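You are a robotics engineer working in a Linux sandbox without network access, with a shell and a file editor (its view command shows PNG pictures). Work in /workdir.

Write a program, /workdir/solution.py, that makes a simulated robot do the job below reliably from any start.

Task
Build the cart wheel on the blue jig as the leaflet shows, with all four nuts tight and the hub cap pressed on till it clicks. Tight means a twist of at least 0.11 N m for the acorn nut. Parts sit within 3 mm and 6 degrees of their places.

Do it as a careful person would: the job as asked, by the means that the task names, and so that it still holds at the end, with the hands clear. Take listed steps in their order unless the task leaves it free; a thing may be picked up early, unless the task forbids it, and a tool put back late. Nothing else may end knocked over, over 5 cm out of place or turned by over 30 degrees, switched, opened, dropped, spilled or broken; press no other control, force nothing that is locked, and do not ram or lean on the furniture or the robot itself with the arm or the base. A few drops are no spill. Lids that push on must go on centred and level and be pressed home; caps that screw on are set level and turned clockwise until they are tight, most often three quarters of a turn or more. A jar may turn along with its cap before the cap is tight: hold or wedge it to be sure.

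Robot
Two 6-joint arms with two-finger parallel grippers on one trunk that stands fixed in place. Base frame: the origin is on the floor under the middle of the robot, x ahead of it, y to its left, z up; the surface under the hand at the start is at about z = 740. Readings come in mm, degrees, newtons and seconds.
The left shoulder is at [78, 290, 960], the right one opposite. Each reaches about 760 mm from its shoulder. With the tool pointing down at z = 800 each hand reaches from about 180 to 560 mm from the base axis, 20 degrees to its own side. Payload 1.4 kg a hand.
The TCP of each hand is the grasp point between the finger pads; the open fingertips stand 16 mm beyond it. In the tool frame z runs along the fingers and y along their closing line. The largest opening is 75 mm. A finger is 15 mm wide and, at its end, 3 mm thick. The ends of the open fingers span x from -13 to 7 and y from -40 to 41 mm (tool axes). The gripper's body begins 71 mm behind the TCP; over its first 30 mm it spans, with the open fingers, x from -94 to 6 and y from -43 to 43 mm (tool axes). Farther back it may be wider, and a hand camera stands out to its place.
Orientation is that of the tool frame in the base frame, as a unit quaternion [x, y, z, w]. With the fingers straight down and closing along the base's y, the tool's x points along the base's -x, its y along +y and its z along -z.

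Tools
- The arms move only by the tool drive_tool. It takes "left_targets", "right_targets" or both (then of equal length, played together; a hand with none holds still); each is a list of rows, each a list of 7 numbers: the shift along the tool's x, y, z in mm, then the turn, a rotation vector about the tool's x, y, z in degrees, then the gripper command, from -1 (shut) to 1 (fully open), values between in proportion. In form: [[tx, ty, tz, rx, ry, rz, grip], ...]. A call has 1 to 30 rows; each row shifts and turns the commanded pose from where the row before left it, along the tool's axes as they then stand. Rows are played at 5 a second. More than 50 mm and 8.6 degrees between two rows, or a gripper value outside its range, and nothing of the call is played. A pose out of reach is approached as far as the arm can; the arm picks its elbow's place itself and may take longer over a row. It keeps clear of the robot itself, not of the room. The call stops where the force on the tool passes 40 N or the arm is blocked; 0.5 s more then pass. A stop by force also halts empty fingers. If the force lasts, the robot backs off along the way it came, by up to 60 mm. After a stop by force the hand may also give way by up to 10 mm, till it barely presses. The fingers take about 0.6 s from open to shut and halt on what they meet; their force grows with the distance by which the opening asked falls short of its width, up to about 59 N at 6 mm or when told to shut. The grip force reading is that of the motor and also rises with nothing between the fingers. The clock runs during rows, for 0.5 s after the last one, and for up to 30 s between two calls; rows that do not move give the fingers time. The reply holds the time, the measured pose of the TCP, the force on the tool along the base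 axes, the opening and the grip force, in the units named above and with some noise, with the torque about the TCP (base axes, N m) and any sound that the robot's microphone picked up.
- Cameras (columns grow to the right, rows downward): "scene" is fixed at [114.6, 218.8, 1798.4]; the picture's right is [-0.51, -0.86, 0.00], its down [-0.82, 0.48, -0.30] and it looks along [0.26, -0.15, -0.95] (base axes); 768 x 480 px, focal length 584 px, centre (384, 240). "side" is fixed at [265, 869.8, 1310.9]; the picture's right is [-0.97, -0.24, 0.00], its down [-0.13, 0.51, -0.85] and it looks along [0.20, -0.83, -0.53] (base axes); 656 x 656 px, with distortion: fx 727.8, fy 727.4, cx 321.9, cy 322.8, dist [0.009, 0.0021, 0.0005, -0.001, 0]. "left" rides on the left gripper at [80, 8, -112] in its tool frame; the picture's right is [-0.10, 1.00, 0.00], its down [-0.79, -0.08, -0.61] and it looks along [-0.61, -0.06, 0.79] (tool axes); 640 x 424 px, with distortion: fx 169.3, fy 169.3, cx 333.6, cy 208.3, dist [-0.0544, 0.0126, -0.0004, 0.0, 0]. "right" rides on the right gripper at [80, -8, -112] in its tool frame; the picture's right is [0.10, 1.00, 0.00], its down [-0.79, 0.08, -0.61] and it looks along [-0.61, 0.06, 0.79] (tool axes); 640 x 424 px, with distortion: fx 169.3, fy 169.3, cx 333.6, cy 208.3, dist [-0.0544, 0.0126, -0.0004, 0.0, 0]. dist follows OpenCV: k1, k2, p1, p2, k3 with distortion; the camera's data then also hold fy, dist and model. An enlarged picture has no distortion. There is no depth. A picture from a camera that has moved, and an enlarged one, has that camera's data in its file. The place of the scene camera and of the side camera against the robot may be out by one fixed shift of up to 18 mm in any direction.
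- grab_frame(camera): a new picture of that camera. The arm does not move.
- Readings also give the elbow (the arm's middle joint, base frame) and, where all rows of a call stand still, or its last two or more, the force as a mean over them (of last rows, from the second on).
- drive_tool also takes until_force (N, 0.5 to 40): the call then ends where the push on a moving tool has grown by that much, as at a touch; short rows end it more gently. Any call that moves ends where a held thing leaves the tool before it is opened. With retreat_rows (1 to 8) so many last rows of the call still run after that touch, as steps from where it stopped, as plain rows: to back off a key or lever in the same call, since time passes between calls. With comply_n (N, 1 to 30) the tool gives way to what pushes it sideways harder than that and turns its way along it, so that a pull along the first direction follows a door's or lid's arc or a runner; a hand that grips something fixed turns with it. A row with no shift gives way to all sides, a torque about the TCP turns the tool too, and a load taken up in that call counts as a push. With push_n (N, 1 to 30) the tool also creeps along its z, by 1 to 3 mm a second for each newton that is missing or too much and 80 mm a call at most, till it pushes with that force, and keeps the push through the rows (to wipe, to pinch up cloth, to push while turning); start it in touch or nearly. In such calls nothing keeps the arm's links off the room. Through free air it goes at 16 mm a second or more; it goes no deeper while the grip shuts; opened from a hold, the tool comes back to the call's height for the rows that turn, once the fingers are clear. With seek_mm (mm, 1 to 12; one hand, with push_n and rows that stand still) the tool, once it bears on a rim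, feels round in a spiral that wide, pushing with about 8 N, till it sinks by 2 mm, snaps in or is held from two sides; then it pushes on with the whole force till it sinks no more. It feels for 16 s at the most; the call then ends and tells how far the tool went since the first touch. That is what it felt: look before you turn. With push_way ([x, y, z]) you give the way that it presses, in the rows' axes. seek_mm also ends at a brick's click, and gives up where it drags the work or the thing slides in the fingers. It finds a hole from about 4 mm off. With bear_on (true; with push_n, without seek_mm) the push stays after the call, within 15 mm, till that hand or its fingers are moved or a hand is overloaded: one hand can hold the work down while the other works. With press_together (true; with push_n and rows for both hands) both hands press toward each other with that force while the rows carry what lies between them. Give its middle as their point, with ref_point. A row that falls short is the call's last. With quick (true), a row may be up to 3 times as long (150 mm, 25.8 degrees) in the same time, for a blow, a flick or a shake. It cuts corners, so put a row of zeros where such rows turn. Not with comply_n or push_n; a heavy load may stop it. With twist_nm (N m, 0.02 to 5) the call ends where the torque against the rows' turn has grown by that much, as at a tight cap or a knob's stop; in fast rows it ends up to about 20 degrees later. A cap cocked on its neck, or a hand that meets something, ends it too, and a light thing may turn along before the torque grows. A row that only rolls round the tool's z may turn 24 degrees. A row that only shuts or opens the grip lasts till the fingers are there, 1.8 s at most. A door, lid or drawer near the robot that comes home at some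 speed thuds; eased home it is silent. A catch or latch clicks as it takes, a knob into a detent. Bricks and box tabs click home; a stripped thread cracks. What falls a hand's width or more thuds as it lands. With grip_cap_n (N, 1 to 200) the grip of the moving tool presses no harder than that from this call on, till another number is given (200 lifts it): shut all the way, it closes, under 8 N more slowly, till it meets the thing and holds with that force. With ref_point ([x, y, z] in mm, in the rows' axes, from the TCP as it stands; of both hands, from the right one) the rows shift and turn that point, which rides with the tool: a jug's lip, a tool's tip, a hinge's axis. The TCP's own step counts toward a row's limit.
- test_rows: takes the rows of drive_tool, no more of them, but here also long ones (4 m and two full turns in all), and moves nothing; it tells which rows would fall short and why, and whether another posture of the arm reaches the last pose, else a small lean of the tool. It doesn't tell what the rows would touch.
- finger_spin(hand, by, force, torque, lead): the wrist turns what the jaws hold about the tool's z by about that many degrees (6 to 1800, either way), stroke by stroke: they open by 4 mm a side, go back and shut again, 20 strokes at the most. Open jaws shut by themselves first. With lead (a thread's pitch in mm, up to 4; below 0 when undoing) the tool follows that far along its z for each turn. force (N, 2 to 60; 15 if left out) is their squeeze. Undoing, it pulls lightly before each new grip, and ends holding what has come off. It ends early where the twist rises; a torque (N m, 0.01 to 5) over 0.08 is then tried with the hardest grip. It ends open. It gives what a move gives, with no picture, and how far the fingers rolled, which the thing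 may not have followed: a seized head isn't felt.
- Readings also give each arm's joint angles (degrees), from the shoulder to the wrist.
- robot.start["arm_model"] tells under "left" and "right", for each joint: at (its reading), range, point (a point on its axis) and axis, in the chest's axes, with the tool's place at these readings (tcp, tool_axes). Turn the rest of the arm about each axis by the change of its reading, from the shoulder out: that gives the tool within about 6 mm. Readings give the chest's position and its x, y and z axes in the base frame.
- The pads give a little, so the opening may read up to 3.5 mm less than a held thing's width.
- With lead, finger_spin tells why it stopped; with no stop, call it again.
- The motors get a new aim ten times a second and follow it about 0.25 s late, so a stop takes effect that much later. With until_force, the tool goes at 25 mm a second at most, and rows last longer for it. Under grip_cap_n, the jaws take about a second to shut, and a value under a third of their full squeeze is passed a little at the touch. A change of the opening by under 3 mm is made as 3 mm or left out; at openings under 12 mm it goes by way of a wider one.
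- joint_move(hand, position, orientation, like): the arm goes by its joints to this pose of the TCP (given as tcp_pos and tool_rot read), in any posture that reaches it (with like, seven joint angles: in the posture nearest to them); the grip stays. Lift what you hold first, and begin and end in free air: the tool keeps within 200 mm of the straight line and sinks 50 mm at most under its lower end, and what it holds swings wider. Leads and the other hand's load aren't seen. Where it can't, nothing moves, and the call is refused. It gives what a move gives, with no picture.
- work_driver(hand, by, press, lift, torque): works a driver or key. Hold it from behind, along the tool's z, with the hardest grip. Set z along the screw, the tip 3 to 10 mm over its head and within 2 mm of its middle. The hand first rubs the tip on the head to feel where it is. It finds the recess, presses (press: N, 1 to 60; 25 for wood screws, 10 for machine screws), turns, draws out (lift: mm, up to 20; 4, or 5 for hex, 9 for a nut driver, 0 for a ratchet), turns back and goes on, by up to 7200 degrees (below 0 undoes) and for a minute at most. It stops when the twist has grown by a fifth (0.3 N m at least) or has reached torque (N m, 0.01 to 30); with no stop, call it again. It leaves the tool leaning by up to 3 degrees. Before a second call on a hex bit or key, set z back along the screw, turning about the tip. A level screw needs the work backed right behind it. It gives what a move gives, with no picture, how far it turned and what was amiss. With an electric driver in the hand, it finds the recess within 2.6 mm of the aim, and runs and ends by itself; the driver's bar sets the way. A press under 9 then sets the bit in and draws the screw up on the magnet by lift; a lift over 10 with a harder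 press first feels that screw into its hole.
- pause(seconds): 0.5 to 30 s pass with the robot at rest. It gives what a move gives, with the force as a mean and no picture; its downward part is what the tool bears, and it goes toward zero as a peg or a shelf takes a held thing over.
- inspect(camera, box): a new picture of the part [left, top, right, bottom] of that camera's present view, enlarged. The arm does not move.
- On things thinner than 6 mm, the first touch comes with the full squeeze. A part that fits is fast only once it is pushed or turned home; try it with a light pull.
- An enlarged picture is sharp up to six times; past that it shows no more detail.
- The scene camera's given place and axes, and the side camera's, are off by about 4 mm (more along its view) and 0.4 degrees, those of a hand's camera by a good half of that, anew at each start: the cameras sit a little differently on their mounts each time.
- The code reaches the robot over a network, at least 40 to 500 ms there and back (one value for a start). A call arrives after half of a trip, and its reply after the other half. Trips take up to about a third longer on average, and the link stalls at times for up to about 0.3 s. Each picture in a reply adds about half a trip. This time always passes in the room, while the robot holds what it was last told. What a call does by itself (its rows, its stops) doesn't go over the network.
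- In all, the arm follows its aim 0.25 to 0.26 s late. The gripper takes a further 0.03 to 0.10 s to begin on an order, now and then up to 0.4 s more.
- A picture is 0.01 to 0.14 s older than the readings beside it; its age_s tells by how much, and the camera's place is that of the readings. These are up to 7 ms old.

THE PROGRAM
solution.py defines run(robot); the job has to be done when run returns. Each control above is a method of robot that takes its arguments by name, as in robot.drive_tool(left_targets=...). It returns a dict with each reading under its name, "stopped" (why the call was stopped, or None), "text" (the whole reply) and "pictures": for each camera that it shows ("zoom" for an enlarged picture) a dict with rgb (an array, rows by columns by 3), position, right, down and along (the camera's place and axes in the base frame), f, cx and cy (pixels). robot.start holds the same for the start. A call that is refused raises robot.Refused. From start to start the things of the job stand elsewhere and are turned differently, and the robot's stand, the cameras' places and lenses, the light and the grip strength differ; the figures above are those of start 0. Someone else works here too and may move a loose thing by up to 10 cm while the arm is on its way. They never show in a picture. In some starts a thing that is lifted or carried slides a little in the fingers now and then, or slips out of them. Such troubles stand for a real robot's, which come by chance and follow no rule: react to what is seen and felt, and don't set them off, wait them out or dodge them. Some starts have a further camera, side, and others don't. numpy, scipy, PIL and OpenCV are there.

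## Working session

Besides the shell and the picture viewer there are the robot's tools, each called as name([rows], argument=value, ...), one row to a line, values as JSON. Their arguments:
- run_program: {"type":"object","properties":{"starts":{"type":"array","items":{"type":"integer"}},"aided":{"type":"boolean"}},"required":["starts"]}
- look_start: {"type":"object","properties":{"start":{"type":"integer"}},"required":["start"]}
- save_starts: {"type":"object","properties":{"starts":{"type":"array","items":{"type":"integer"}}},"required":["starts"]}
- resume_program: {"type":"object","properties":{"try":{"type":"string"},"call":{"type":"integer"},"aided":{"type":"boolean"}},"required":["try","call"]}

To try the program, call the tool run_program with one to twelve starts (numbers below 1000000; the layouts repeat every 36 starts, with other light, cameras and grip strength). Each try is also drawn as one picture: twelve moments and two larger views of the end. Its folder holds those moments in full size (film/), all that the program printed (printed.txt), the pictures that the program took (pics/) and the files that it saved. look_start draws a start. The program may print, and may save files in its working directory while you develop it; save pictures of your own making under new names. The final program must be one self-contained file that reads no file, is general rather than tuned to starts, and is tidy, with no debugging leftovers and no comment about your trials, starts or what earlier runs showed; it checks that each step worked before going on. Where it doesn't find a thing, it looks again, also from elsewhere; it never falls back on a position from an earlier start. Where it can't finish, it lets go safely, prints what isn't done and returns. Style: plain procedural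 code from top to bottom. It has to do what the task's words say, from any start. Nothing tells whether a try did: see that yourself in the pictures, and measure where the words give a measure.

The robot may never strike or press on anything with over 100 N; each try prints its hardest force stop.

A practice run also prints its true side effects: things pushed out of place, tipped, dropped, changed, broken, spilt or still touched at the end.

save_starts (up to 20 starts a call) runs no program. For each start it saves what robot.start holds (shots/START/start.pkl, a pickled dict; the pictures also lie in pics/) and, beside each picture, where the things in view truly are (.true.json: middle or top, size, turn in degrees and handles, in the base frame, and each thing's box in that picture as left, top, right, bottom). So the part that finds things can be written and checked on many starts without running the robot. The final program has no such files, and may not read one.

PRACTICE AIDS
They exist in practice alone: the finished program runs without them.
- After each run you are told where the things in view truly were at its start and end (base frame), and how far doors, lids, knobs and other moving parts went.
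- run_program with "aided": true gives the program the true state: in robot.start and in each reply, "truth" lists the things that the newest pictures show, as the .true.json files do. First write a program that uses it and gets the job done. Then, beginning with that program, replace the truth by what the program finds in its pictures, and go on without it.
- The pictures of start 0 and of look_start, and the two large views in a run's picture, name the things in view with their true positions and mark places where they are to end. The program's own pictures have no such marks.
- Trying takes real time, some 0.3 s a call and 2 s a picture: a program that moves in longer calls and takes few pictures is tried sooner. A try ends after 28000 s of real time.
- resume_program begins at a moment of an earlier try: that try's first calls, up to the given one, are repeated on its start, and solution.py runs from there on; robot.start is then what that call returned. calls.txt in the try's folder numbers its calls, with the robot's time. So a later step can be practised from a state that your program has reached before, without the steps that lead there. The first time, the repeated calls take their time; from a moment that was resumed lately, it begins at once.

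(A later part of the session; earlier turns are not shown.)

run_program(starts=[0,1,2,3,4,5,6,7,9,10,11,12])

```text
start 0: the program ran to its end; ended at 813 s after 684 calls; force stops 0; side effects: none; picture: runs/039_start0/film.png
truly, at the start (base frame, mm): 
truly, at the end (base frame, mm): red rim half middle [509.0, 25.0, 778.0], turned -90.0 degrees; white rim half middle [509.0, 25.0, 793.0], turned -1.0 degrees; ribbed cart tire middle [509.0, 25.0, 776.0], turned -100.0 degrees; flanged bearing middle [510.0, 25.0, 760.0], turned -161.0 degrees; flanged bearing middle [510.0, 25.0, 801.0], turned -74.0 degrees; brass spacer middle [510.0, 25.0, 780.0], turned -137.0 degrees; orange dust seal middle [336.0, -370.0, 744.0], turned -118.0 degrees; rim bolt middle [538.0, -3.0, 788.0], turned -90.0 degrees; yellow zinc washer middle [481.0, 54.0, 789.0], turned -152.0 degrees; rim bolt middle [481.0, -3.0, 788.0], turned -90.0 degrees; yellow zinc washer middle [538.0, 53.0, 789.0], turned -60.0 degrees; rim bolt middle [481.0, 53.0, 788.0], turned -30.0 degrees; yellow zinc washer middle [481.0, -3.0, 789.0], turned -158.0 degrees; rim bolt middle [538.0, 53.0, 788.0], turned -150.0 degrees; yellow zinc washer middle [537.0, -4.0, 789.0], turned -110.0 degrees; acorn nut middle [410.0, -317.0, 751.0], turned -2.0 degrees

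start 1: the program ran to its end; ended at 839 s after 672 calls; force stops 0; side effects: none; picture: runs/039_start1/film.png
truly, at the start (base frame, mm): red rim half middle [421.0, -203.0, 766.0], turned -92.0 degrees; white rim half middle [633.0, -236.0, 748.0], turned -94.0 degrees; ribbed cart tire middle [442.0, 274.0, 761.0], turned -95.0 degrees; flanged bearing middle [349.0, 461.0, 746.0], turned -104.0 degrees; flanged bearing middle [537.0, 448.0, 746.0], turned -11.0 degrees; brass spacer middle [615.0, 463.0, 754.0], turned -91.0 degrees; orange dust seal middle [404.0, -345.0, 744.0], turned -88.0 degrees; rim bolt middle [397.0, 26.0, 751.0], turned -107.0 degrees; yellow zinc washer middle [624.0, 265.0, 758.0], turned -83.0 degrees; rim bolt middle [351.0, 27.0, 751.0], turned -72.0 degrees; yellow zinc washer middle [628.0, 223.0, 758.0], turned -83.0 degrees; rim bolt middle [381.0, 97.0, 751.0], turned -79.0 degrees; yellow zinc washer middle [633.0, 181.0, 758.0], turned -83.0 degrees; rim bolt middle [486.0, -96.0, 751.0], turned -93.0 degrees; yellow zinc washer middle [638.0, 140.0, 758.0], turned -83.0 degrees; acorn nut middle [457.0, -306.0, 751.0], turned -21.0 degrees
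truly, at the end (base frame, mm): red rim half middle [510.0, 25.0, 778.0], turned -90.0 degrees; white rim half middle [509.0, 24.0, 793.0], turned -89.0 degrees; ribbed cart tire middle [510.0, 24.0, 776.0], turned -108.0 degrees; flanged bearing middle [510.0, 25.0, 760.0], turned -177.0 degrees; flanged bearing middle [510.0, 25.0, 801.0], turned -57.0 degrees; brass spacer middle [510.0, 25.0, 780.0], turned -141.0 degrees; orange dust seal middle [404.0, -345.0, 744.0], turned -88.0 degrees; rim bolt middle [481.0, -3.0, 788.0], turned -90.0 degrees; yellow zinc washer middle [537.0, -3.0, 789.0], turned -110.0 degrees; rim bolt middle [538.0, -3.0, 788.0], turned -90.0 degrees; yellow zinc washer middle [537.0, 53.0, 789.0], turned -59.0 degrees; rim bolt middle [538.0, 53.0, 788.0], turned -90.0 degrees; yellow zinc washer middle [481.0, -4.0, 789.0], turned -136.0 degrees; rim bolt middle [481.0, 53.0, 788.0], turned -90.0 degrees; yellow zinc washer middle [481.0, 53.0, 789.0], turned -97.0 degrees; acorn nut middle [457.0, -306.0, 751.0], turned -21.0 degrees

start 2: the program ran to its end; ended at 563 s after 372 calls; force stops 0; side effects: none; picture: runs/039_start2/film.png
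truly, at the start (base frame, mm): 
truly, at the end (base frame, mm):

start 3: the program ran to its end; ended at 1123 s after 743 calls; force stops 0; side effects: none; picture: runs/039_start3/film.png
truly, at the start (base frame, mm): red rim half middle [383.0, -173.0, 766.0], turned -85.0 degrees; white rim half middle [598.0, -157.0, 748.0], turned -76.0 degrees; ribbed cart tire middle [417.0, 300.0, 761.0], turned -87.0 degrees; flanged bearing middle [337.0, 469.0, 746.0], turned -110.0 degrees; flanged bearing middle [482.0, 442.0, 746.0], turned 9.0 degrees; brass spacer middle [591.0, 460.0, 754.0], turned -108.0 degrees; orange dust seal middle [371.0, -324.0, 744.0], turned -114.0 degrees; rim bolt middle [322.0, 89.0, 751.0], turned -116.0 degrees; yellow zinc washer middle [668.0, 258.0, 758.0], turned -96.0 degrees; rim bolt middle [417.0, 106.0, 751.0], turned -110.0 degrees; yellow zinc washer middle [663.0, 216.0, 758.0], turned -96.0 degrees; rim bolt middle [401.0, 33.0, 751.0], turned -60.0 degrees; yellow zinc washer middle [658.0, 174.0, 758.0], turned -96.0 degrees; rim bolt middle [350.0, -7.0, 751.0], turned -71.0 degrees; yellow zinc washer middle [654.0, 133.0, 758.0], turned -96.0 degrees; acorn nut middle [530.0, -269.0, 751.0], turned 32.0 degrees
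truly, at the end (base frame, mm): red rim half middle [510.0, 75.0, 778.0], turned -90.0 degrees; white rim half middle [509.0, 75.0, 793.0], turned -91.0 degrees; ribbed cart tire middle [509.0, 75.0, 776.0], turned -114.0 degrees; flanged bearing middle [510.0, 75.0, 760.0], turned 170.0 degrees; flanged bearing middle [510.0, 75.0, 801.0], turned -39.0 degrees; brass spacer middle [510.0, 75.0, 780.0], turned -153.0 degrees; orange dust seal middle [371.0, -324.0, 744.0], turned -114.0 degrees; rim bolt middle [538.0, 47.0, 788.0], turned -90.0 degrees; yellow zinc washer middle [481.0, 104.0, 789.0], turned -120.0 degrees; rim bolt middle [481.0, 103.0, 788.0], turned -150.0 degrees; yellow zinc washer middle [481.0, 47.0, 789.0], turned 63.0 degrees; rim bolt middle [481.0, 47.0, 788.0], turned -90.0 degrees; yellow zinc washer middle [537.0, 103.0, 789.0], turned -39.0 degrees; rim bolt middle [538.0, 104.0, 788.0], turned -30.0 degrees; yellow zinc washer middle [537.0, 47.0, 789.0], turned -112.0 degrees; acorn nut middle [530.0, -269.0, 751.0], turned 32.0 degrees

start 4: the program ran to its end; ended at 522 s after 397 calls; force stops 0; side effects: none; picture: runs/039_start4/film.png
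truly, at the start (base frame, mm): red rim half middle [383.0, -230.0, 766.0], turned -94.0 degrees; white rim half middle [573.0, -222.0, 748.0], turned -99.0 degrees; ribbed cart tire middle [418.0, 259.0, 761.0], turned -92.0 degrees; flanged bearing middle [351.0, 417.0, 746.0], turned -76.0 degrees; flanged bearing middle [567.0, 429.0, 746.0], turned -24.0 degrees; brass spacer middle [489.0, 406.0, 754.0], turned -116.0 degrees; orange dust seal middle [414.0, -413.0, 744.0], turned -79.0 degrees; rim bolt middle [461.0, 122.0, 751.0], turned -112.0 degrees; yellow zinc washer middle [592.0, 236.0, 758.0], turned -73.0 degrees; rim bolt middle [317.0, 71.0, 751.0], turned -93.0 degrees; yellow zinc washer middle [605.0, 195.0, 758.0], turned -73.0 degrees; rim bolt middle [395.0, -74.0, 751.0], turned -93.0 degrees; yellow zinc washer middle [617.0, 155.0, 758.0], turned -73.0 degrees; rim bolt middle [384.0, -127.0, 751.0], turned -63.0 degrees; yellow zinc washer middle [630.0, 115.0, 758.0], turned -73.0 degrees; acorn nut middle [446.0, -344.0, 751.0], turned -15.0 degrees
truly, at the end (base frame, mm): red rim half middle [385.0, -230.0, 766.0], turned -93.0 degrees; white rim half middle [573.0, -222.0, 748.0], turned -99.0 degrees; ribbed cart tire middle [418.0, 259.0, 761.0], turned -92.0 degrees; flanged bearing middle [510.0, 25.0, 760.0], turned -154.0 degrees; flanged bearing middle [567.0, 429.0, 746.0], turned -24.0 degrees; brass spacer middle [510.0, 25.0, 780.0], turned -161.0 degrees; orange dust seal middle [414.0, -413.0, 744.0], turned -79.0 degrees; rim bolt middle [482.0, 53.0, 788.0], turned -90.0 degrees; yellow zinc washer middle [592.0, 236.0, 758.0], turned -73.0 degrees; rim bolt middle [538.0, -3.0, 788.0], turned -90.0 degrees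; yellow zinc washer middle [605.0, 195.0, 758.0], turned -73.0 degrees; rim bolt middle [482.0, -4.0, 788.0], turned -91.0 degrees; yellow zinc washer middle [617.0, 155.0, 758.0], turned -73.0 degrees; rim bolt middle [538.0, 53.0, 788.0], turned -31.0 degrees; yellow zinc washer middle [630.0, 115.0, 758.0], turned -73.0 degrees; acorn nut middle [446.0, -344.0, 751.0], turned -15.0 degrees

start 5: the program ran to its end; ended at 913 s after 820 calls; force stops 1, the hardest at 96 N; side effects: none; picture: runs/039_start5/film.png
truly, at the start (base frame, mm): red rim half middle [414.0, -186.0, 766.0], turned -81.0 degrees; white rim half middle [599.0, -214.0, 748.0], turned -105.0 degrees; ribbed cart tire middle [434.0, 271.0, 761.0], turned -82.0 degrees; flanged bearing middle [392.0, 484.0, 746.0], turned -81.0 degrees; flanged bearing middle [513.0, 457.0, 746.0], turned -36.0 degrees; brass spacer middle [629.0, 364.0, 754.0], turned -100.0 degrees; orange dust seal middle [342.0, -356.0, 744.0], turned -112.0 degrees; rim bolt middle [404.0, 11.0, 751.0], turned -96.0 degrees; yellow zinc washer middle [639.0, 239.0, 758.0], turned -85.0 degrees; rim bolt middle [344.0, 42.0, 751.0], turned -65.0 degrees; yellow zinc washer middle [643.0, 197.0, 758.0], turned -85.0 degrees; rim bolt middle [343.0, -22.0, 751.0], turned -117.0 degrees; yellow zinc washer middle [646.0, 155.0, 758.0], turned -85.0 degrees; rim bolt middle [387.0, -24.0, 751.0], turned -96.0 degrees; yellow zinc washer middle [649.0, 113.0, 758.0], turned -85.0 degrees; acorn nut middle [477.0, -297.0, 751.0], turned -4.0 degrees
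truly, at the end (base frame, mm): red rim half middle [414.0, -186.0, 766.0], turned -81.0 degrees; white rim half middle [599.0, -214.0, 748.0], turned -105.0 degrees; ribbed cart tire middle [491.0, 222.0, 761.0], turned -82.0 degrees; flanged bearing middle [392.0, 484.0, 746.0], turned -81.0 degrees; flanged bearing middle [513.0, 457.0, 746.0], turned -36.0 degrees; brass spacer middle [629.0, 364.0, 754.0], turned -100.0 degrees; orange dust seal middle [342.0, -356.0, 744.0], turned -112.0 degrees; rim bolt middle [404.0, 11.0, 751.0], turned -96.0 degrees; yellow zinc washer middle [639.0, 239.0, 758.0], turned -85.0 degrees; rim bolt middle [539.0, -3.0, 788.0], turned -90.0 degrees; yellow zinc washer middle [643.0, 197.0, 758.0], turned -85.0 degrees; rim bolt middle [331.0, -3.0, 745.0], turned -153.0 degrees; yellow zinc washer middle [646.0, 155.0, 758.0], turned -85.0 degrees; rim bolt middle [387.0, -24.0, 751.0], turned -96.0 degrees; yellow zinc washer middle [649.0, 113.0, 758.0], turned -85.0 degrees; acorn nut middle [477.0, -297.0, 751.0], turned -4.0 degrees

start 6: the program ran to its end; ended at 1022 s after 719 calls; force stops 0; side effects: none; picture: runs/039_start6/film.png
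truly, at the start (base frame, mm): red rim half middle [407.0, -187.0, 766.0], turned -73.0 degrees; white rim half middle [648.0, -208.0, 748.0], turned -112.0 degrees; ribbed cart tire middle [431.0, 273.0, 761.0], turned -99.0 degrees; flanged bearing middle [377.0, 431.0, 746.0], turned -90.0 degrees; flanged bearing middle [438.0, 477.0, 746.0], turned 15.0 degrees; brass spacer middle [494.0, 466.0, 754.0], turned -65.0 degrees; orange dust seal middle [364.0, -321.0, 744.0], turned -61.0 degrees; rim bolt middle [393.0, 111.0, 751.0], turned -90.0 degrees; yellow zinc washer middle [638.0, 225.0, 758.0], turned -90.0 degrees; rim bolt middle [327.0, 34.0, 751.0], turned -66.0 degrees; yellow zinc washer middle [638.0, 183.0, 758.0], turned -90.0 degrees; rim bolt middle [391.0, -75.0, 751.0], turned -78.0 degrees; yellow zinc washer middle [638.0, 141.0, 758.0], turned -90.0 degrees; rim bolt middle [415.0, 69.0, 751.0], turned -83.0 degrees; yellow zinc washer middle [638.0, 99.0, 758.0], turned -90.0 degrees; acorn nut middle [428.0, -350.0, 751.0], turned 8.0 degrees
truly, at the end (base frame, mm): red rim half middle [510.0, 25.0, 778.0], turned -90.0 degrees; white rim half middle [509.0, 24.0, 793.0], turned -91.0 degrees; ribbed cart tire middle [509.0, 25.0, 776.0], turned -112.0 degrees; flanged bearing middle [510.0, 25.0, 760.0], turned -149.0 degrees; flanged bearing middle [510.0, 25.0, 801.0], turned -42.0 degrees; brass spacer middle [510.0, 25.0, 780.0], turned -117.0 degrees; orange dust seal middle [364.0, -321.0, 744.0], turned -61.0 degrees; rim bolt middle [482.0, -4.0, 788.0], turned -90.0 degrees; yellow zinc washer middle [481.0, -4.0, 789.0], turned -140.0 degrees; rim bolt middle [538.0, -4.0, 788.0], turned -90.0 degrees; yellow zinc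 washer middle [538.0, 53.0, 789.0], turned -80.0 degrees; rim bolt middle [538.0, 53.0, 788.0], turned -90.0 degrees; yellow zinc washer middle [537.0, -4.0, 789.0], turned -115.0 degrees; rim bolt middle [482.0, 53.0, 788.0], turned -90.0 degrees; yellow zinc washer middle [482.0, 53.0, 789.0], turned -63.0 degrees; acorn nut middle [428.0, -350.0, 751.0], turned 8.0 degrees

start 7: the program ran to its end; ended at 940 s after 703 calls; force stops 0; side effects: none; picture: runs/039_start7/film.png
truly, at the start (base frame, mm): red rim half middle [413.0, -191.0, 766.0], turned -97.0 degrees; white rim half middle [588.0, -178.0, 748.0], turned -98.0 degrees; ribbed cart tire middle [426.0, 261.0, 761.0], turned -80.0 degrees; flanged bearing middle [322.0, 460.0, 746.0], turned -90.0 degrees; flanged bearing middle [415.0, 448.0, 746.0], turned -26.0 degrees; brass spacer middle [633.0, 437.0, 754.0], turned -96.0 degrees; orange dust seal middle [369.0, -380.0, 744.0], turned -61.0 degrees; rim bolt middle [339.0, 105.0, 751.0], turned -103.0 degrees; yellow zinc washer middle [636.0, 335.0, 758.0], turned -86.0 degrees; rim bolt middle [421.0, 115.0, 751.0], turned -105.0 degrees; yellow zinc washer middle [639.0, 293.0, 758.0], turned -86.0 degrees; rim bolt middle [334.0, 71.0, 751.0], turned -127.0 degrees; yellow zinc washer middle [642.0, 251.0, 758.0], turned -86.0 degrees; rim bolt middle [337.0, -86.0, 751.0], turned -118.0 degrees; yellow zinc washer middle [645.0, 209.0, 758.0], turned -86.0 degrees; acorn nut middle [323.0, -333.0, 751.0], turned -20.0 degrees
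truly, at the end (base frame, mm): red rim half middle [510.0, 25.0, 778.0], turned -90.0 degrees; white rim half middle [509.0, 25.0, 793.0], turned -90.0 degrees; ribbed cart tire middle [509.0, 25.0, 776.0], turned -105.0 degrees; flanged bearing middle [510.0, 25.0, 760.0], turned -170.0 degrees; flanged bearing middle [510.0, 25.0, 801.0], turned -76.0 degrees; brass spacer middle [510.0, 25.0, 780.0], turned -140.0 degrees; orange dust seal middle [369.0, -380.0, 744.0], turned -61.0 degrees; rim bolt middle [481.0, -3.0, 788.0], turned -90.0 degrees; yellow zinc washer middle [537.0, -3.0, 789.0], turned -130.0 degrees; rim bolt middle [481.0, 53.0, 788.0], turned -90.0 degrees; yellow zinc washer middle [537.0, 53.0, 789.0], turned -33.0 degrees; rim bolt middle [538.0, -3.0, 788.0], turned -150.0 degrees; yellow zinc washer middle [480.0, -3.0, 789.0], turned 173.0 degrees; rim bolt middle [538.0, 53.0, 788.0], turned -90.0 degrees; yellow zinc washer middle [480.0, 53.0, 789.0], turned 172.0 degrees; acorn nut middle [323.0, -333.0, 751.0], turned -20.0 degrees

start 9: the program ran to its end; ended at 1180 s after 812 calls; force stops 0; side effects: none; picture: runs/039_start9/film.png
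truly, at the start (base frame, mm): red rim half middle [397.0, -161.0, 766.0], turned -93.0 degrees; white rim half middle [603.0, -168.0, 748.0], turned -90.0 degrees; ribbed cart tire middle [417.0, 271.0, 761.0], turned -92.0 degrees; flanged bearing middle [403.0, 486.0, 746.0], turned -84.0 degrees; flanged bearing middle [453.0, 429.0, 746.0], turned -29.0 degrees; brass spacer middle [586.0, 345.0, 754.0], turned -58.0 degrees; orange dust seal middle [431.0, -405.0, 744.0], turned -121.0 degrees; rim bolt middle [382.0, 98.0, 751.0], turned -106.0 degrees; yellow zinc washer middle [590.0, 194.0, 758.0], turned -71.0 degrees; rim bolt middle [358.0, 137.0, 751.0], turned -79.0 degrees; yellow zinc washer middle [603.0, 155.0, 758.0], turned -72.0 degrees; rim bolt middle [358.0, -15.0, 751.0], turned -106.0 degrees; yellow zinc washer middle [616.0, 115.0, 758.0], turned -72.0 degrees; rim bolt middle [340.0, 42.0, 751.0], turned -69.0 degrees; yellow zinc washer middle [630.0, 75.0, 758.0], turned -72.0 degrees; acorn nut middle [362.0, -292.0, 751.0], turned -7.0 degrees
truly, at the end (base frame, mm): red rim half middle [510.0, 25.0, 778.0], turned -90.0 degrees; white rim half middle [509.0, 24.0, 793.0], turned -89.0 degrees; ribbed cart tire middle [509.0, 24.0, 776.0], turned -104.0 degrees; flanged bearing middle [510.0, 25.0, 760.0], turned -158.0 degrees; flanged bearing middle [510.0, 25.0, 801.0], turned -76.0 degrees; brass spacer middle [510.0, 25.0, 780.0], turned -96.0 degrees; orange dust seal middle [431.0, -405.0, 744.0], turned -121.0 degrees; rim bolt middle [482.0, 53.0, 788.0], turned -90.0 degrees; yellow zinc washer middle [538.0, -3.0, 789.0], turned -102.0 degrees; rim bolt middle [539.0, 53.0, 788.0], turned -90.0 degrees; yellow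 zinc washer middle [538.0, 53.0, 789.0], turned -68.0 degrees; rim bolt middle [482.0, -3.0, 788.0], turned -90.0 degrees; yellow zinc washer middle [613.0, 107.0, 749.0], turned -55.0 degrees; rim bolt middle [538.0, -3.0, 788.0], turned -90.0 degrees; yellow zinc washer middle [627.0, 65.0, 741.0], turned -75.0 degrees; acorn nut middle [362.0, -292.0, 751.0], turned -7.0 degrees

start 10: the program ran to its end; ended at 641 s after 397 calls; force stops 0; side effects: none; picture: runs/039_start10/film.png
truly, at the start (base frame, mm): red rim half middle [402.0, -172.0, 766.0], turned -86.0 degrees; white rim half middle [600.0, -162.0, 748.0], turned -55.0 degrees; ribbed cart tire middle [448.0, 277.0, 761.0], turned -95.0 degrees; flanged bearing middle [378.0, 459.0, 746.0], turned -62.0 degrees; flanged bearing middle [444.0, 441.0, 746.0], turned -6.0 degrees; brass spacer middle [542.0, 475.0, 754.0], turned -63.0 degrees; orange dust seal middle [355.0, -376.0, 744.0], turned -70.0 degrees; rim bolt middle [394.0, 76.0, 751.0], turned -72.0 degrees; yellow zinc washer middle [641.0, 250.0, 758.0], turned -74.0 degrees; rim bolt middle [472.0, 132.0, 751.0], turned -86.0 degrees; yellow zinc washer middle [653.0, 210.0, 758.0], turned -74.0 degrees; rim bolt middle [358.0, 17.0, 751.0], turned -91.0 degrees; yellow zinc washer middle [665.0, 169.0, 758.0], turned -74.0 degrees; rim bolt middle [402.0, 19.0, 751.0], turned -94.0 degrees; yellow zinc washer middle [676.0, 129.0, 758.0], turned -74.0 degrees; acorn nut middle [434.0, -337.0, 751.0], turned -34.0 degrees
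truly, at the end (base frame, mm):

start 11: the program ran to its end; ended at 547 s after 373 calls; force stops 0; side effects: none; picture: runs/039_start11/film.png
truly, at the start (base frame, mm): red rim half middle [421.0, -223.0, 766.0], turned -83.0 degrees; white rim half middle [587.0, -217.0, 748.0], turned -88.0 degrees; ribbed cart tire middle [434.0, 262.0, 761.0], turned -98.0 degrees; flanged bearing middle [349.0, 421.0, 746.0], turned -87.0 degrees; flanged bearing middle [506.0, 444.0, 746.0], turned 19.0 degrees; brass spacer middle [617.0, 381.0, 754.0], turned -121.0 degrees; orange dust seal middle [405.0, -354.0, 744.0], turned -106.0 degrees; rim bolt middle [318.0, -24.0, 751.0], turned -95.0 degrees; yellow zinc washer middle [627.0, 215.0, 758.0], turned -94.0 degrees; rim bolt middle [414.0, 20.0, 751.0], turned -57.0 degrees; yellow zinc washer middle [624.0, 173.0, 758.0], turned -94.0 degrees; rim bolt middle [397.0, -106.0, 751.0], turned -51.0 degrees; yellow zinc washer middle [621.0, 131.0, 758.0], turned -94.0 degrees; rim bolt middle [371.0, -20.0, 751.0], turned -81.0 degrees; yellow zinc washer middle [618.0, 89.0, 758.0], turned -94.0 degrees; acorn nut middle [456.0, -345.0, 751.0], turned -21.0 degrees
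truly, at the end (base frame, mm): red rim half middle [421.0, -223.0, 766.0], turned -83.0 degrees; white rim half middle [587.0, -217.0, 748.0], turned -88.0 degrees; ribbed cart tire middle [434.0, 262.0, 761.0], turned -98.0 degrees; flanged bearing middle [349.0, 421.0, 746.0], turned -87.0 degrees; flanged bearing middle [506.0, 444.0, 746.0], turned 19.0 degrees; brass spacer middle [617.0, 381.0, 754.0], turned -121.0 degrees; orange dust seal middle [405.0, -354.0, 744.0], turned -106.0 degrees; rim bolt middle [538.0, -3.0, 788.0], turned -91.0 degrees; yellow zinc washer middle [627.0, 215.0, 758.0], turned -94.0 degrees; rim bolt middle [414.0, 20.0, 751.0], turned -57.0 degrees; yellow zinc washer middle [624.0, 173.0, 758.0], turned -94.0 degrees; rim bolt middle [397.0, -106.0, 751.0], turned -51.0 degrees; yellow zinc washer middle [621.0, 131.0, 758.0], turned -94.0 degrees; rim bolt middle [538.0, 54.0, 788.0], turned -90.0 degrees; yellow zinc washer middle [618.0, 89.0, 758.0], turned -94.0 degrees; acorn nut middle [456.0, -345.0, 751.0], turned -21.0 degrees

start 12: the program ran to its end; ended at 684 s after 497 calls; force stops 0; side effects: cw rim red is still touched; picture: runs/039_start12/film.png
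truly, at the start (base frame, mm): red rim half middle [390.0, -202.0, 766.0], turned -93.0 degrees; white rim half middle [592.0, -140.0, 748.0], turned -91.0 degrees; ribbed cart tire middle [418.0, 265.0, 761.0], turned -88.0 degrees; flanged bearing middle [356.0, 441.0, 746.0], turned -73.0 degrees; flanged bearing middle [526.0, 412.0, 746.0], turned 1.0 degrees; brass spacer middle [498.0, 465.0, 754.0], turned -84.0 degrees; orange dust seal middle [344.0, -377.0, 744.0], turned -66.0 degrees; rim bolt middle [443.0, 132.0, 751.0], turned -80.0 degrees; yellow zinc washer middle [570.0, 328.0, 758.0], turned -86.0 degrees; rim bolt middle [333.0, 106.0, 751.0], turned -95.0 degrees; yellow zinc washer middle [573.0, 286.0, 758.0], turned -86.0 degrees; rim bolt middle [405.0, -71.0, 751.0], turned -77.0 degrees; yellow zinc washer middle [576.0, 244.0, 758.0], turned -86.0 degrees; rim bolt middle [349.0, 16.0, 751.0], turned -87.0 degrees; yellow zinc washer middle [579.0, 202.0, 758.0], turned -86.0 degrees; acorn nut middle [452.0, -320.0, 751.0], turned -15.0 degrees
truly, at the end (base frame, mm): red rim half middle [508.0, 23.0, 797.0], turned -90.0 degrees; white rim half middle [592.0, -140.0, 748.0], turned -91.0 degrees; ribbed cart tire middle [418.0, 265.0, 761.0], turned -88.0 degrees; flanged bearing middle [510.0, -5.0, 758.0], turned -105.0 degrees; flanged bearing middle [526.0, 412.0, 746.0], turned 1.0 degrees; brass spacer middle [510.0, 25.0, 768.0], turned -132.0 degrees; orange dust seal middle [344.0, -377.0, 744.0], turned -66.0 degrees; rim bolt middle [482.0, 53.0, 788.0], turned -90.0 degrees; yellow zinc washer middle [570.0, 328.0, 758.0], turned -86.0 degrees; rim bolt middle [538.0, -3.0, 788.0], turned -90.0 degrees; yellow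 zinc washer middle [573.0, 286.0, 758.0], turned -86.0 degrees; rim bolt middle [482.0, -3.0, 788.0], turned -90.0 degrees; yellow zinc washer middle [576.0, 244.0, 758.0], turned -86.0 degrees; rim bolt middle [538.0, 53.0, 788.0], turned -90.0 degrees; yellow zinc washer middle [579.0, 202.0, 758.0], turned -86.0 degrees; acorn nut middle [452.0, -320.0, 751.0], turned -15.0 degrees
```

```bash
cd /workdir; for s in 0 1 2 3 4 5 6 7 9 10 11 12; do echo "== $s: $(grep -a 'missing' runs/039_start$s/log.txt | cut -c1-40) $(grep -a CHECKPOINT runs/039_start$s/log.txt | tail -1) $(grep -a TROUBLE runs/039_start$s/log.txt)"; grep -a '>>' runs/039_start$s/log.txt | sed 's/  */ /g' | cut -c1-150 | head -8; done
```

```text
== 0: [103|122s] missing [] [('tyr', np.float6 [684|813s] CHECKPOINT 14 real 1496 cpu 95 
== 1: [113|139s] missing [] [('tyr', np.float6 [672|839s] CHECKPOINT 14 real 1644 cpu 98 
== 2: [111|179s] missing [] [('tyr', np.float6 [370|562s] CHECKPOINT trouble real 870 cpu 54 [370|562s] TROUBLE slipped
[370|562s] >> stopped in row 6 (right hand): the held thing left the tool; the commanded pose is now the measured one
== 3: [121|176s] missing [] [('tyr', np.float6 [743|1122s] CHECKPOINT 14 real 1911 cpu 101 
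== 4: [125|177s] missing [] [('tyr', np.float6 [395|521s] CHECKPOINT trouble real 890 cpu 60 [395|521s] TROUBLE slipped
[395|521s] >> stopped in row 6 (right hand): the held thing left the tool; the commanded pose is now the measured one
== 5: [216|303s] missing [] [('tyr', np.float6 [818|912s] CHECKPOINT trouble real 1501 cpu 154 [818|912s] TROUBLE the bolt could not be taken
[173|245s] >> right hand out of reach, approached as far as the arm can: row 9 (row 9: the arm would meet the robot's body; short by 8.0 mm and 2.0 de
[179|254s] >> right hand out of reach, approached as far as the arm can: row 1 (row 1: the arm would meet the robot's body; short by 25.0 mm and 8.0 d
[198|280s] >> right hand out of reach, approached as far as the arm can: row 19 (row 19: the arm can't take that pose from this posture; short by 7.0 
[210|299s] >> right hand out of reach, approached as far as the arm can: row 2 (row 2: the arm can't take that pose from this posture; short by 48.0 m
[217|309s] >> right hand out of reach, approached as far as the arm can: row 8 (row 8: the arm can't take that pose from this posture; short by 19.0 m
[219|314s] >> right hand out of reach, approached as far as the arm can: row 6 (row 6: the arm can't take that pose from this posture; short by 30.0 m
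[231|342s] >> stops so far: 1, the hardest at 96 N
[231|342s] >> stopped in row 28 (right hand): the force on the tool passed its limit at 96 N (the readings are from after the stop); the commanded pos
== 6: [138|187s] missing [] [('tyr', np.float6 [719|1021s] CHECKPOINT 14 real 1816 cpu 101 
== 7: [101|140s] missing [] [('tyr', np.float6 [703|939s] CHECKPOINT 14 real 1717 cpu 100 
== 9: [137|201s] missing [] [('tyr', np.float6 [810|1177s] CHECKPOINT trouble real 2052 cpu 105 [810|1177s] TROUBLE the washer could not be taken
== 10: [163|267s] missing [] [('tyr', np.float6 [395|640s] CHECKPOINT trouble real 1027 cpu 71 [395|640s] TROUBLE slipped
[395|640s] >> heard: thud
[395|640s] >> stopped in row 7 (left hand): the held thing left the tool; the commanded pose is now the measured one
== 11: [202|301s] missing ['nut'] [('tyr', np.f [371|544s] CHECKPOINT trouble real 821 cpu 72 [371|544s] TROUBLE the bolt could not be taken
[153|232s] >> right hand out of reach, approached as far as the arm can: row 10 (row 10: the arm would meet the robot's body; short by 11.0 mm and 3.0
[157|237s] >> right hand out of reach, approached as far as the arm can: row 1 (row 1: the arm would meet the robot's body; short by 25.0 mm and 7.0 d
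[173|260s] >> right hand out of reach, approached as far as the arm can: row 2 (row 2: the arm is stretched; short by 47.0 mm and 4.0 degrees)
[174|261s] >> right hand out of reach, approached as far as the arm can: row 1 (row 1: the arm is stretched; short by 35.0 mm and 5.0 degrees)
[178|267s] >> right hand out of reach, approached as far as the arm can: row 10 (row 10: the arm would meet the robot's body; short by 12.0 mm and 1.0
[179|268s] >> right hand out of reach, approached as far as the arm can: row 1 (row 1: the arm would meet the robot's body; short by 6.0 mm and 0.0 de
[199|296s] >> right hand out of reach, approached as far as the arm can: row 1 (row 1: the arm would meet the robot's body; short by 46.0 mm and 4.0 d
[200|300s] >> right hand out of reach, approached as far as the arm can: row 17 (row 17: joint 1 at its end (1 is at the shoulder); short by 24.0 mm a
== 12: [108|160s] missing [] [('tyr', np.float6 [495|682s] CHECKPOINT trouble real 1248 cpu 70 [495|682s] TROUBLE the red rim half does not go into its place
```

```bash
cd /workdir && for s in 2 4 10; do echo "== $s"; W=200 ./lg 039_start$s | tail -18 | head -14; done
```

```text
== 2
[351|532s] lead 1 [-1.32 0.37 14.74 0.12 0.29 0.1] [0.1 0.1 0.6]
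[352|534s] lead 1 [-1.14 0.21 1.17 -0.07 0.03 0.18] [0.7 -1.1 1.7]
[353|537s] lead 1 [-1.22 0.2 -0.34 -0.05 0.04 0.17] [1.9 -1.9 5.5]
[355|537s] sight 295 [('jig', 0.88, 477), ('bol', 0.56, 113), ('spa', 0.87, 83)] [0.15 0.21 -0.29 -0.02 0.07 -0.] [-0.68 0.28 -0.09] [0.07 0.03 -0.16]
[359|542s] sight 297 [('jig', 0.86, 516), ('bol', 0.63, 102), ('low', 0.53, 103), ('spa', 0.86, 139)] [-0.52 -0.08 -0.09 -0.18 0.04 0.] [0.49 0.13 -0.19] [0.07 -0.04 0.09]
[359|542s] RESTS spacer [-0.4 0.34 -0.09 -0.09 0.16 0.] 0.86
[359|542s] CHECKPOINT 6 real 843 cpu 51
[359|542s] STEP 6 ('red rim half',)
[359|542s] grasp red rim half ((-1.7110311084431915), 'right', (20), 24, 0)
[361|548s] find_again red rim half 0.95 235 [1.58 0.68 -1.48 -0.32 -0.08 -0.21]
[361|548s] grasp red rim half ((-1.7067436399514853), 'right', (15), 24, 0)
[363|551s] find_again red rim half 0.94 228 [0. 1.63 0.43 -0.22 -0.16 0.12]
[365|554s] find_again red rim half 0.93 218 [0.14 0.39 -0.26 -0.19 -0.22 -0.01]
[368|558s] at grasp [-0.66 -0.11 0.27 -0.05 0.06 -0.07]
== 4
[373|492s] lead 1 [-0.98 0.28 20.52 0.21 0.81 2.74] [1.6 -1. 1.6]
[374|495s] lead 1 [-1.26 0.44 7.84 0. 0.46 2.73] [-1.2 0.4 1.8]
[375|497s] lead 1 [-1.26 0.57 -0.82 -0.14 0.21 2.76] [0.1 0.8 5.7]
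[377|497s] sight 350 [('jig', 0.88, 481), ('bol', 0.8, 112), ('spa', 0.67, 72)] [0.14 0.08 -0.3 -0. 0.06 -0.] [-0.94 -0.15 -0.53] [0.05 0.06 -0.25]
[381|502s] sight 352 [('jig', 0.85, 512), ('bol', 0.77, 102), ('low', 0.5, 102), ('spa', 0.78, 141)] [-0.5 -0.21 -0.18 -0.04 -0.17 -0.] [-0.05 0.15 0.51] [0.04 0.08 -0.08]
[381|502s] RESTS spacer [-0.49 0.22 -0.18 -0.15 -0.08 -0.] 0.78
[381|502s] CHECKPOINT 6 real 864 cpu 58
[381|502s] STEP 6 ('red rim half',)
[381|502s] grasp red rim half ((-1.6411697187819572), 'right', (20), 24, 0)
[383|506s] find_again red rim half 0.95 232 [-0.47 1.31 -2.4 -0.48 0.17 0.01]
[383|506s] grasp red rim half ((-1.6375976565664634), 'right', (20), 24, 0)
[385|509s] find_again red rim half 0.92 225 [0.3 0.58 0.25 -0.37 0. -0.07]
[387|511s] find_again red rim half 0.89 216 [-0.16 0.56 -0.08 -0.34 -0.05 0.07]
[393|518s] at grasp [0.64 -0.03 -0.84 0.23 -0.23 -0.02]
== 10
[371|601s] lead 16 [-3.63 -0. -3.17 -1.44 1.54 -0.68] [2.4 -0.7 18.1]
[373|601s] sight 468 [('jig', 0.87, 431), ('bol', 0.71, 109), ('low', 0.69, 80)] [0.61 0.31 -0.02 0.1 -0.15 0.] [-2.71 2.53 -2.93] [0.34 0.35 -0.11]
[377|607s] sight 470 [('jig', 0.87, 513), ('bol', 0.71, 114), ('low', 0.61, 145)] [0.36 -0.15 -0.64 0.34 -1.07 -0.] [3.02 -0.84 2.98] [-0.06 -0.06 0.08]
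[377|607s] RESTS lower bearing [-0.01 -0.39 -0.64 -0.88 -0.69 -0.] 0.61
[377|607s] CHECKPOINT 5 real 990 cpu 69
[377|607s] STEP 5 ('spacer',)
[377|607s] grasp spacer ((-3.755976767800286), 'left', (20), 18, 0)
[379|616s] find_again spacer 0.94 124 [-0.05 -2.66 -2.02 1.03 0.4 -0.]
[379|616s] grasp spacer ((-3.7468738140340347), 'left', (20), 18, 0)
[382|620s] find_again spacer 0.95 139 [1.56 0.43 1.03 1.25 0.22 -0.]
[386|625s] find_again spacer 0.96 152 [0.52 -0.5 0.11 1.15 0.12 -0.]
[391|632s] at grasp [-0.34 -0.31 0.69 -0.67 0.1 -0.42]
[392|634s] closed 17.60 [-0.54 -0.32 0.64 -0.7 0.14 -0.41] [-2.6 -1.2 -0.2]
[394|636s] in hand 17.60 0.94 109 [0.25 0.1 0.47 0.55 -0.54 -0.01] [0.7 0.4 -3.6]
```

View /workdir/runs/039_start10/film.png

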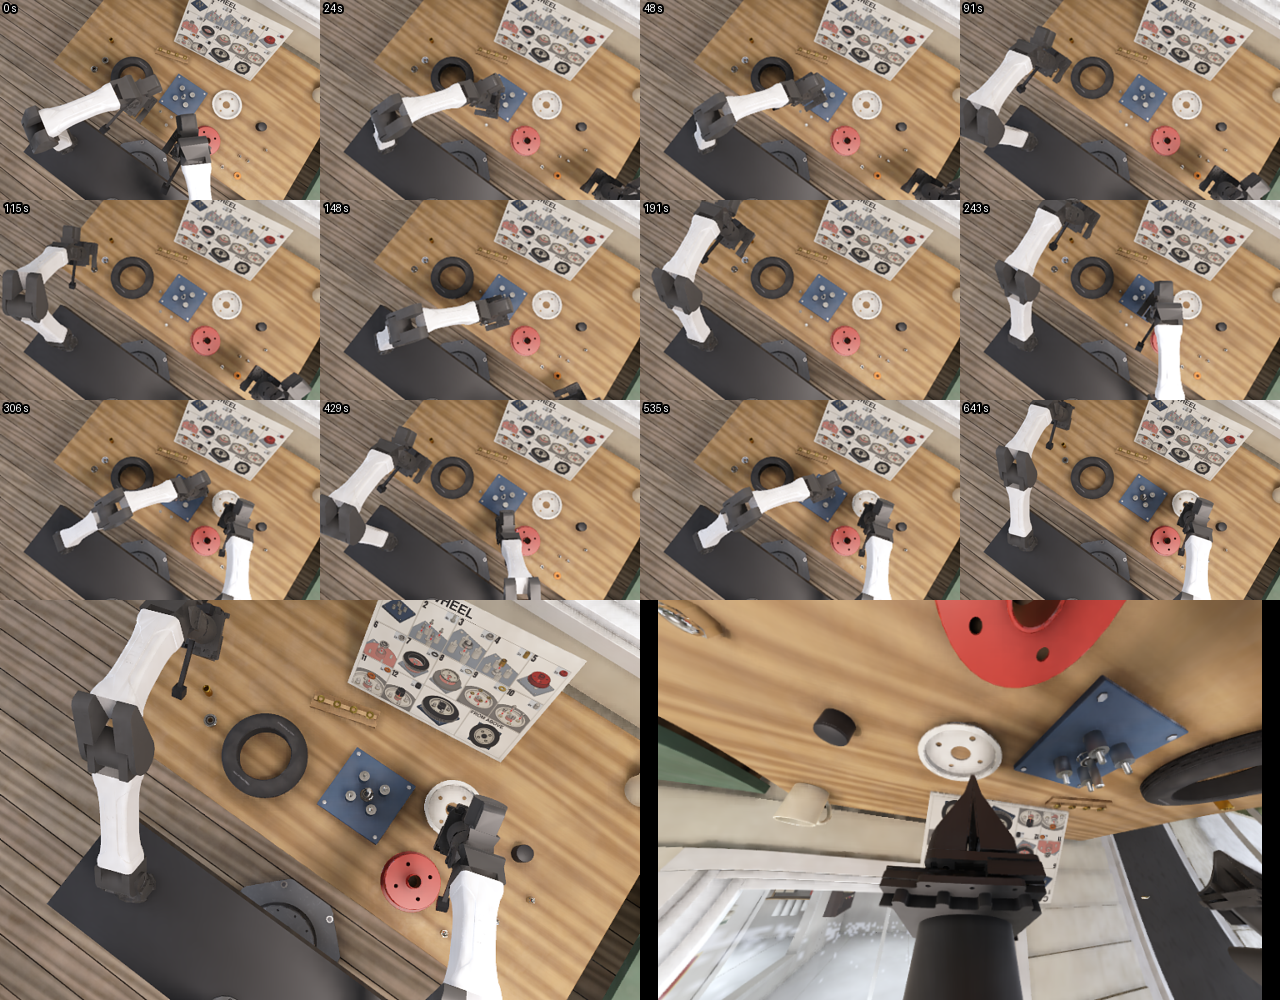

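```bash
cd /workdir && for s in 2 4 10; do tail -n 4 runs/039_start$s/log.txt | sed 's/  */ /g'| cut -c1-200; ls runs/039_start$s/pics | tail -4; tail -n 5 runs/039_start$s/calls.txt | cut -c1-200; done; python - <<'E'
import cv2,glob,numpy as np
ims=[]
for s,h in((2,'right'),(4,'right'),(10,'left')):
    f=sorted(glob.glob(f'runs/039_start{s}/pics/*_{h}.png'))[-1]; ims.append(cv2.imread(f)[::-1,::-1])
f=sorted(glob.glob('runs/039_start10/film/*'));print(f)
im=cv2.imread(f[-1]);print(im.shape)
ims.append(cv2.resize(im[60:200,180:390],(640,424),interpolation=cv2.INTER_CUBIC))
cv2.imwrite('v/a.png',np.vstack([np.hstack(ims[:2]),np.hstack(ims[2:])]))
E
```

```text
[369|560s] closed 32.70 [-0.59 -0.22 0.29 -0.07 0.04 -0.07] [-2.7 -2.1 1.6]
[370|562s] >> stopped in row 6 (right hand): the held thing left the tool; the commanded pose is now the measured one
[370|562s] TROUBLE slipped
[370|562s] CHECKPOINT trouble real 870 cpu 54
417_left.json
417_left.png
419_right.json
419_right.png
368 558.0 s drive_tool
369 560.0 s drive_tool
370 561.9 s drive_tool
371 562.3 s grab_frame
372 562.8 s grab_frame
[394|519s] closed 33.00 [ 0.71 -0.06 -0.91 0.22 -0.23 -0.03] [-0.9 -0.2 0.2]
[395|521s] >> stopped in row 6 (right hand): the held thing left the tool; the commanded pose is now the measured one
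[395|521s] TROUBLE slipped
[395|521s] CHECKPOINT trouble real 890 cpu 60
441_left.json
441_left.png
442_right.json
442_right.png
393 517.5 s drive_tool
394 519.4 s drive_tool
395 521.1 s drive_tool
396 521.2 s grab_frame
397 521.5 s grab_frame
[395|640s] >> heard: thud
[395|640s] >> stopped in row 7 (left hand): the held thing left the tool; the commanded pose is now the measured one
[395|640s] TROUBLE slipped
[395|640s] CHECKPOINT trouble real 1027 cpu 71
443_left.json
443_left.png
444_right.json
444_right.png
393 636.2 s drive_tool
394 636.6 s inspect
395 639.6 s drive_tool
396 640.0 s grab_frame
397 640.5 s grab_frame
['runs/039_start10/film/00_0s.png', 'runs/039_start10/film/01_24s.png', 'runs/039_start10/film/02_48s.png', 'runs/039_start10/film/03_91s.png', 'runs/039_start10/film/04_115s.png', 'runs/039_start10/film/05_148s.png', 'runs/039_start10/film/06_191s.png', 'runs/039_start10/film/07_243s.png', 'runs/039_start10/film/08_306s.png', 'runs/039_start10/film/09_429s.png', 'runs/039_start10/film/10_535s.png', 'runs/039_start10/film/11_641s.png']
(400, 640, 3)
```

View /workdir/v/a.png

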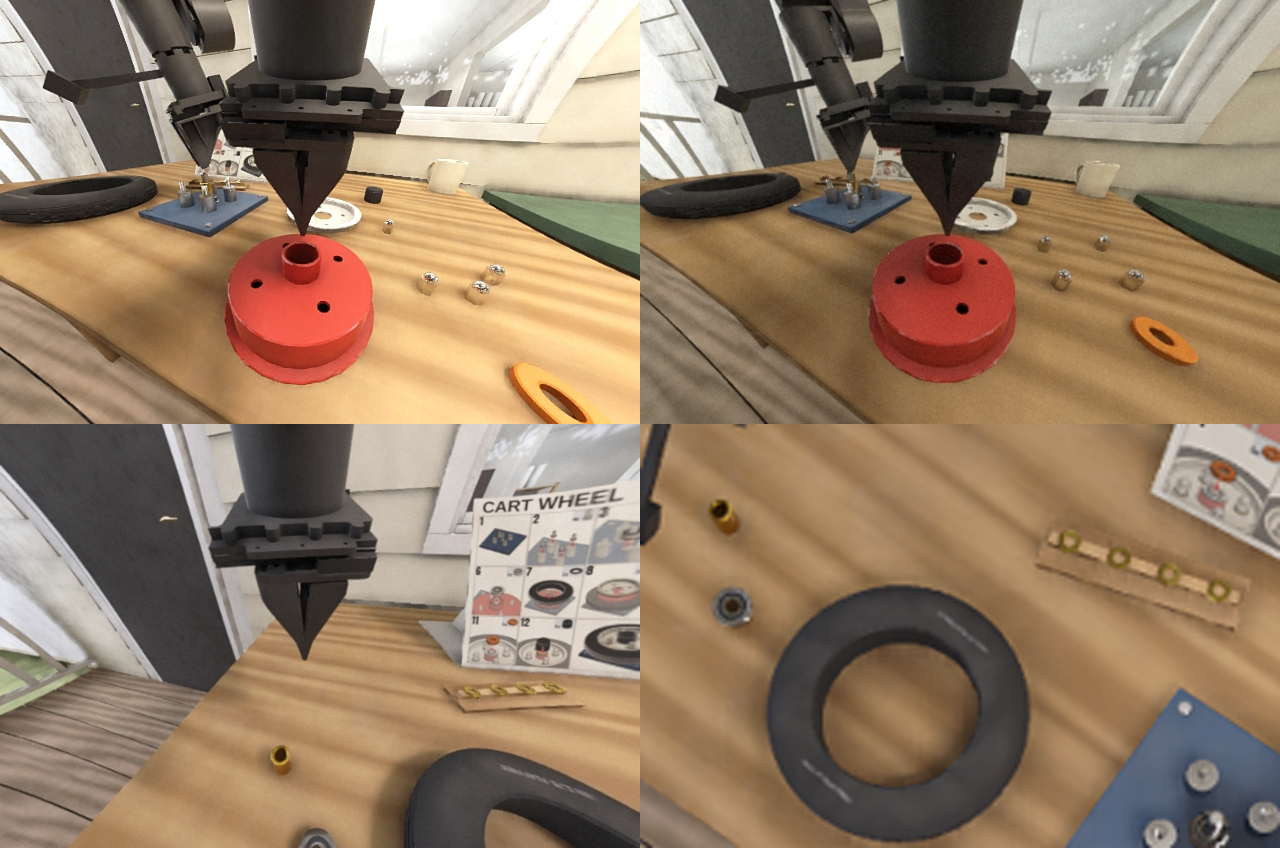

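```bash
cd /workdir && W=330 ./lg 039_start5 | grep -v "cal \|sight\|line " | sed -n '1,400p' | awk -F'[][|]' '$2>=100 && $2<=240' | grep -v "identify.*'bolt', 0\.[012]" | cut -c1-330 | head -70
```

```text
[115|164s] identify [435.91 119.22 758.] [('lower bearing', 0.23, 37), ('upper bearing', 0.25, 32), ('nut', 0.32, 49), ('bolt', 0.37, 21)]
[119|164s] identify [281.91 19.22 758.] [('lower bearing', 0.15, 26), ('upper bearing', 0.12, 40), ('nut', 0.34, 32), ('bolt', 0.36, 19)]
[126|179s] identify [282.98 -21.94 758.] [('lower bearing', 0.24, 33), ('upper bearing', 0.11, 48), ('nut', 0.42, 33), ('bolt', 0.31, 25)]
[129|179s] identify [402.98 -301.94 758.] [('lower bearing', 0.14, 64), ('upper bearing', 0.18, 96), ('nut', 0.63, 41), ('bolt', 0.43, 42)]
[130|179s] identify [476.98 -293.94 758.] [('lower bearing', 0.19, 63), ('upper bearing', 0.12, 93), ('nut', 0.43, 36), ('bolt', 0.45, 45)]
[132|188s] identify [476.98 -293.94 758.] [('lower bearing', 0.15, 135), ('upper bearing', 0.13, 208), ('nut', 0.87, 91), ('bolt', 0.34, 69)]
[138|198s] identify [492.04 451.96 758.] [('lower bearing', 0.19, 91), ('upper bearing', 0.9, 56), ('nut', 0.43, 51), ('bolt', 0.3, 36)]
[156|220s] identify [699.34 -147.39 758.] [('lower bearing', 0.24, 72), ('upper bearing', 0.15, 108), ('nut', 0.34, 42), ('bolt', 0.34, 42)]
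[161|228s] identify [152.31 -164.8 758.] [('lower bearing', 0.07, 71), ('upper bearing', 0.12, 101), ('nut', 0.43, 45), ('bolt', 0.33, 46)]
[170|238s] identify [246.31 -478.8 758.] [('lower bearing', 0.13, 142), ('upper bearing', 0.12, 202), ('nut', 0.37, 93), ('bolt', 0.3, 84)]
[173|245s] >> right hand out of reach, approached as far as the arm can: row 9 (row 9: the arm would meet the robot's body; short by 8.0 mm and 2.0 degrees)
[173|245s] identify [152.31 -164.8 758.] []
[176|248s] identify [423.21 122.31 758.] [('lower bearing', 0.18, 69), ('upper bearing', 0.19, 113), ('nut', 0.2, 48), ('bolt', 0.39, 29)]
[179|254s] >> right hand out of reach, approached as far as the arm can: row 1 (row 1: the arm would meet the robot's body; short by 25.0 mm and 8.0 degrees)
[184|254s] identify [282.31 -593.57 758.] [('lower bearing', 0.14, 84), ('upper bearing', 0.17, 132), ('nut', 0.36, 56), ('bolt', 0.33, 53)]
[198|280s] >> right hand out of reach, approached as far as the arm can: row 19 (row 19: the arm can't take that pose from this posture; short by 7.0 mm and 1.0 degrees)
[210|299s] >> right hand out of reach, approached as far as the arm can: row 2 (row 2: the arm can't take that pose from this posture; short by 48.0 mm and 3.0 degrees)
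[213|303s] identify [504.47 -612.54 758.] [('lower bearing', 0.08, 78), ('upper bearing', 0.06, 127), ('nut', 0.45, 54), ('bolt', 0.31, 44)]
[214|303s] identify [470.47 -606.54 758.] [('lower bearing', 0.11, 86), ('upper bearing', 0.09, 134), ('nut', 0.5, 55), ('bolt', 0.32, 54)]
[216|303s] identify [440.47 -362.54 758.] [('lower bearing', 0.16, 74), ('upper bearing', 0.18, 118), ('nut', 0.84, 42), ('bolt', 0.31, 44)]
[216|303s] missing [] [('tyr', (422.0), (280.0)), ('upp', (502.0), (474.0)), ('was', (625.0), (251.0)), ('was', (629.0), (210.0)), ('was', (633.0), (168.0)), ('was', (632.0), (129.0)), ('bol', (335.0), (52.0)), ('bol', (377.0), (-10.0)), ('bol', (334.0), (-8.0)), ('low', (376.0), (493.0)), ('bol', (397.0), (17.0)), ('red', (412.
[216|303s] CHECKPOINT 0 real 514 cpu 57
[216|303s] STEP 0 ('bolt', (28.28, -28.28))
[216|303s] grasp bolt ((-2.3841500256171315), 'right', (60), 24, 0)
[217|309s] >> right hand out of reach, approached as far as the arm can: row 8 (row 8: the arm can't take that pose from this posture; short by 19.0 mm and 1.0 degrees)
[218|312s] find_again failed 0.91
[219|314s] >> right hand out of reach, approached as far as the arm can: row 6 (row 6: the arm can't take that pose from this posture; short by 30.0 mm and 3.0 degrees)
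[229|329s] identify [335.21 -12.2 750.] [('lower bearing', 0.11, 90), ('upper bearing', 0.13, 104), ('nut', 0.42, 59), ('bolt', 0.78, 47)]
[229|329s] grasp bolt ((-2.190463796123831), 'right', (55), 24, 0)
[231|342s] >> stops so far: 1, the hardest at 96 N
[231|342s] >> stopped in row 28 (right hand): the force on the tool passed its limit at 96 N (the readings are from after the stop); the commanded pose is now the measured one
[232|342s] find_again bolt 0.82 41 [6.37 -2.72 -3.13 -0.06 -0.02 -1.43]
[232|342s] grasp bolt ((-2.1354615614065175), 'right', (55), 24, 0)
[233|349s] >> stops so far: 1, the hardest at 96 N
[234|350s] >> stops so far: 1, the hardest at 96 N
[235|351s] >> stops so far: 1, the hardest at 96 N
[236|352s] >> stops so far: 1, the hardest at 96 N
[237|352s] find_again bolt 0.87 100 [-4.33 -1.56 2.73 0.08 0.11 -0.95]
[238|354s] >> stops so far: 1, the hardest at 96 N
[239|355s] >> stops so far: 1, the hardest at 96 N
[240|356s] >> stops so far: 1, the hardest at 96 N
```

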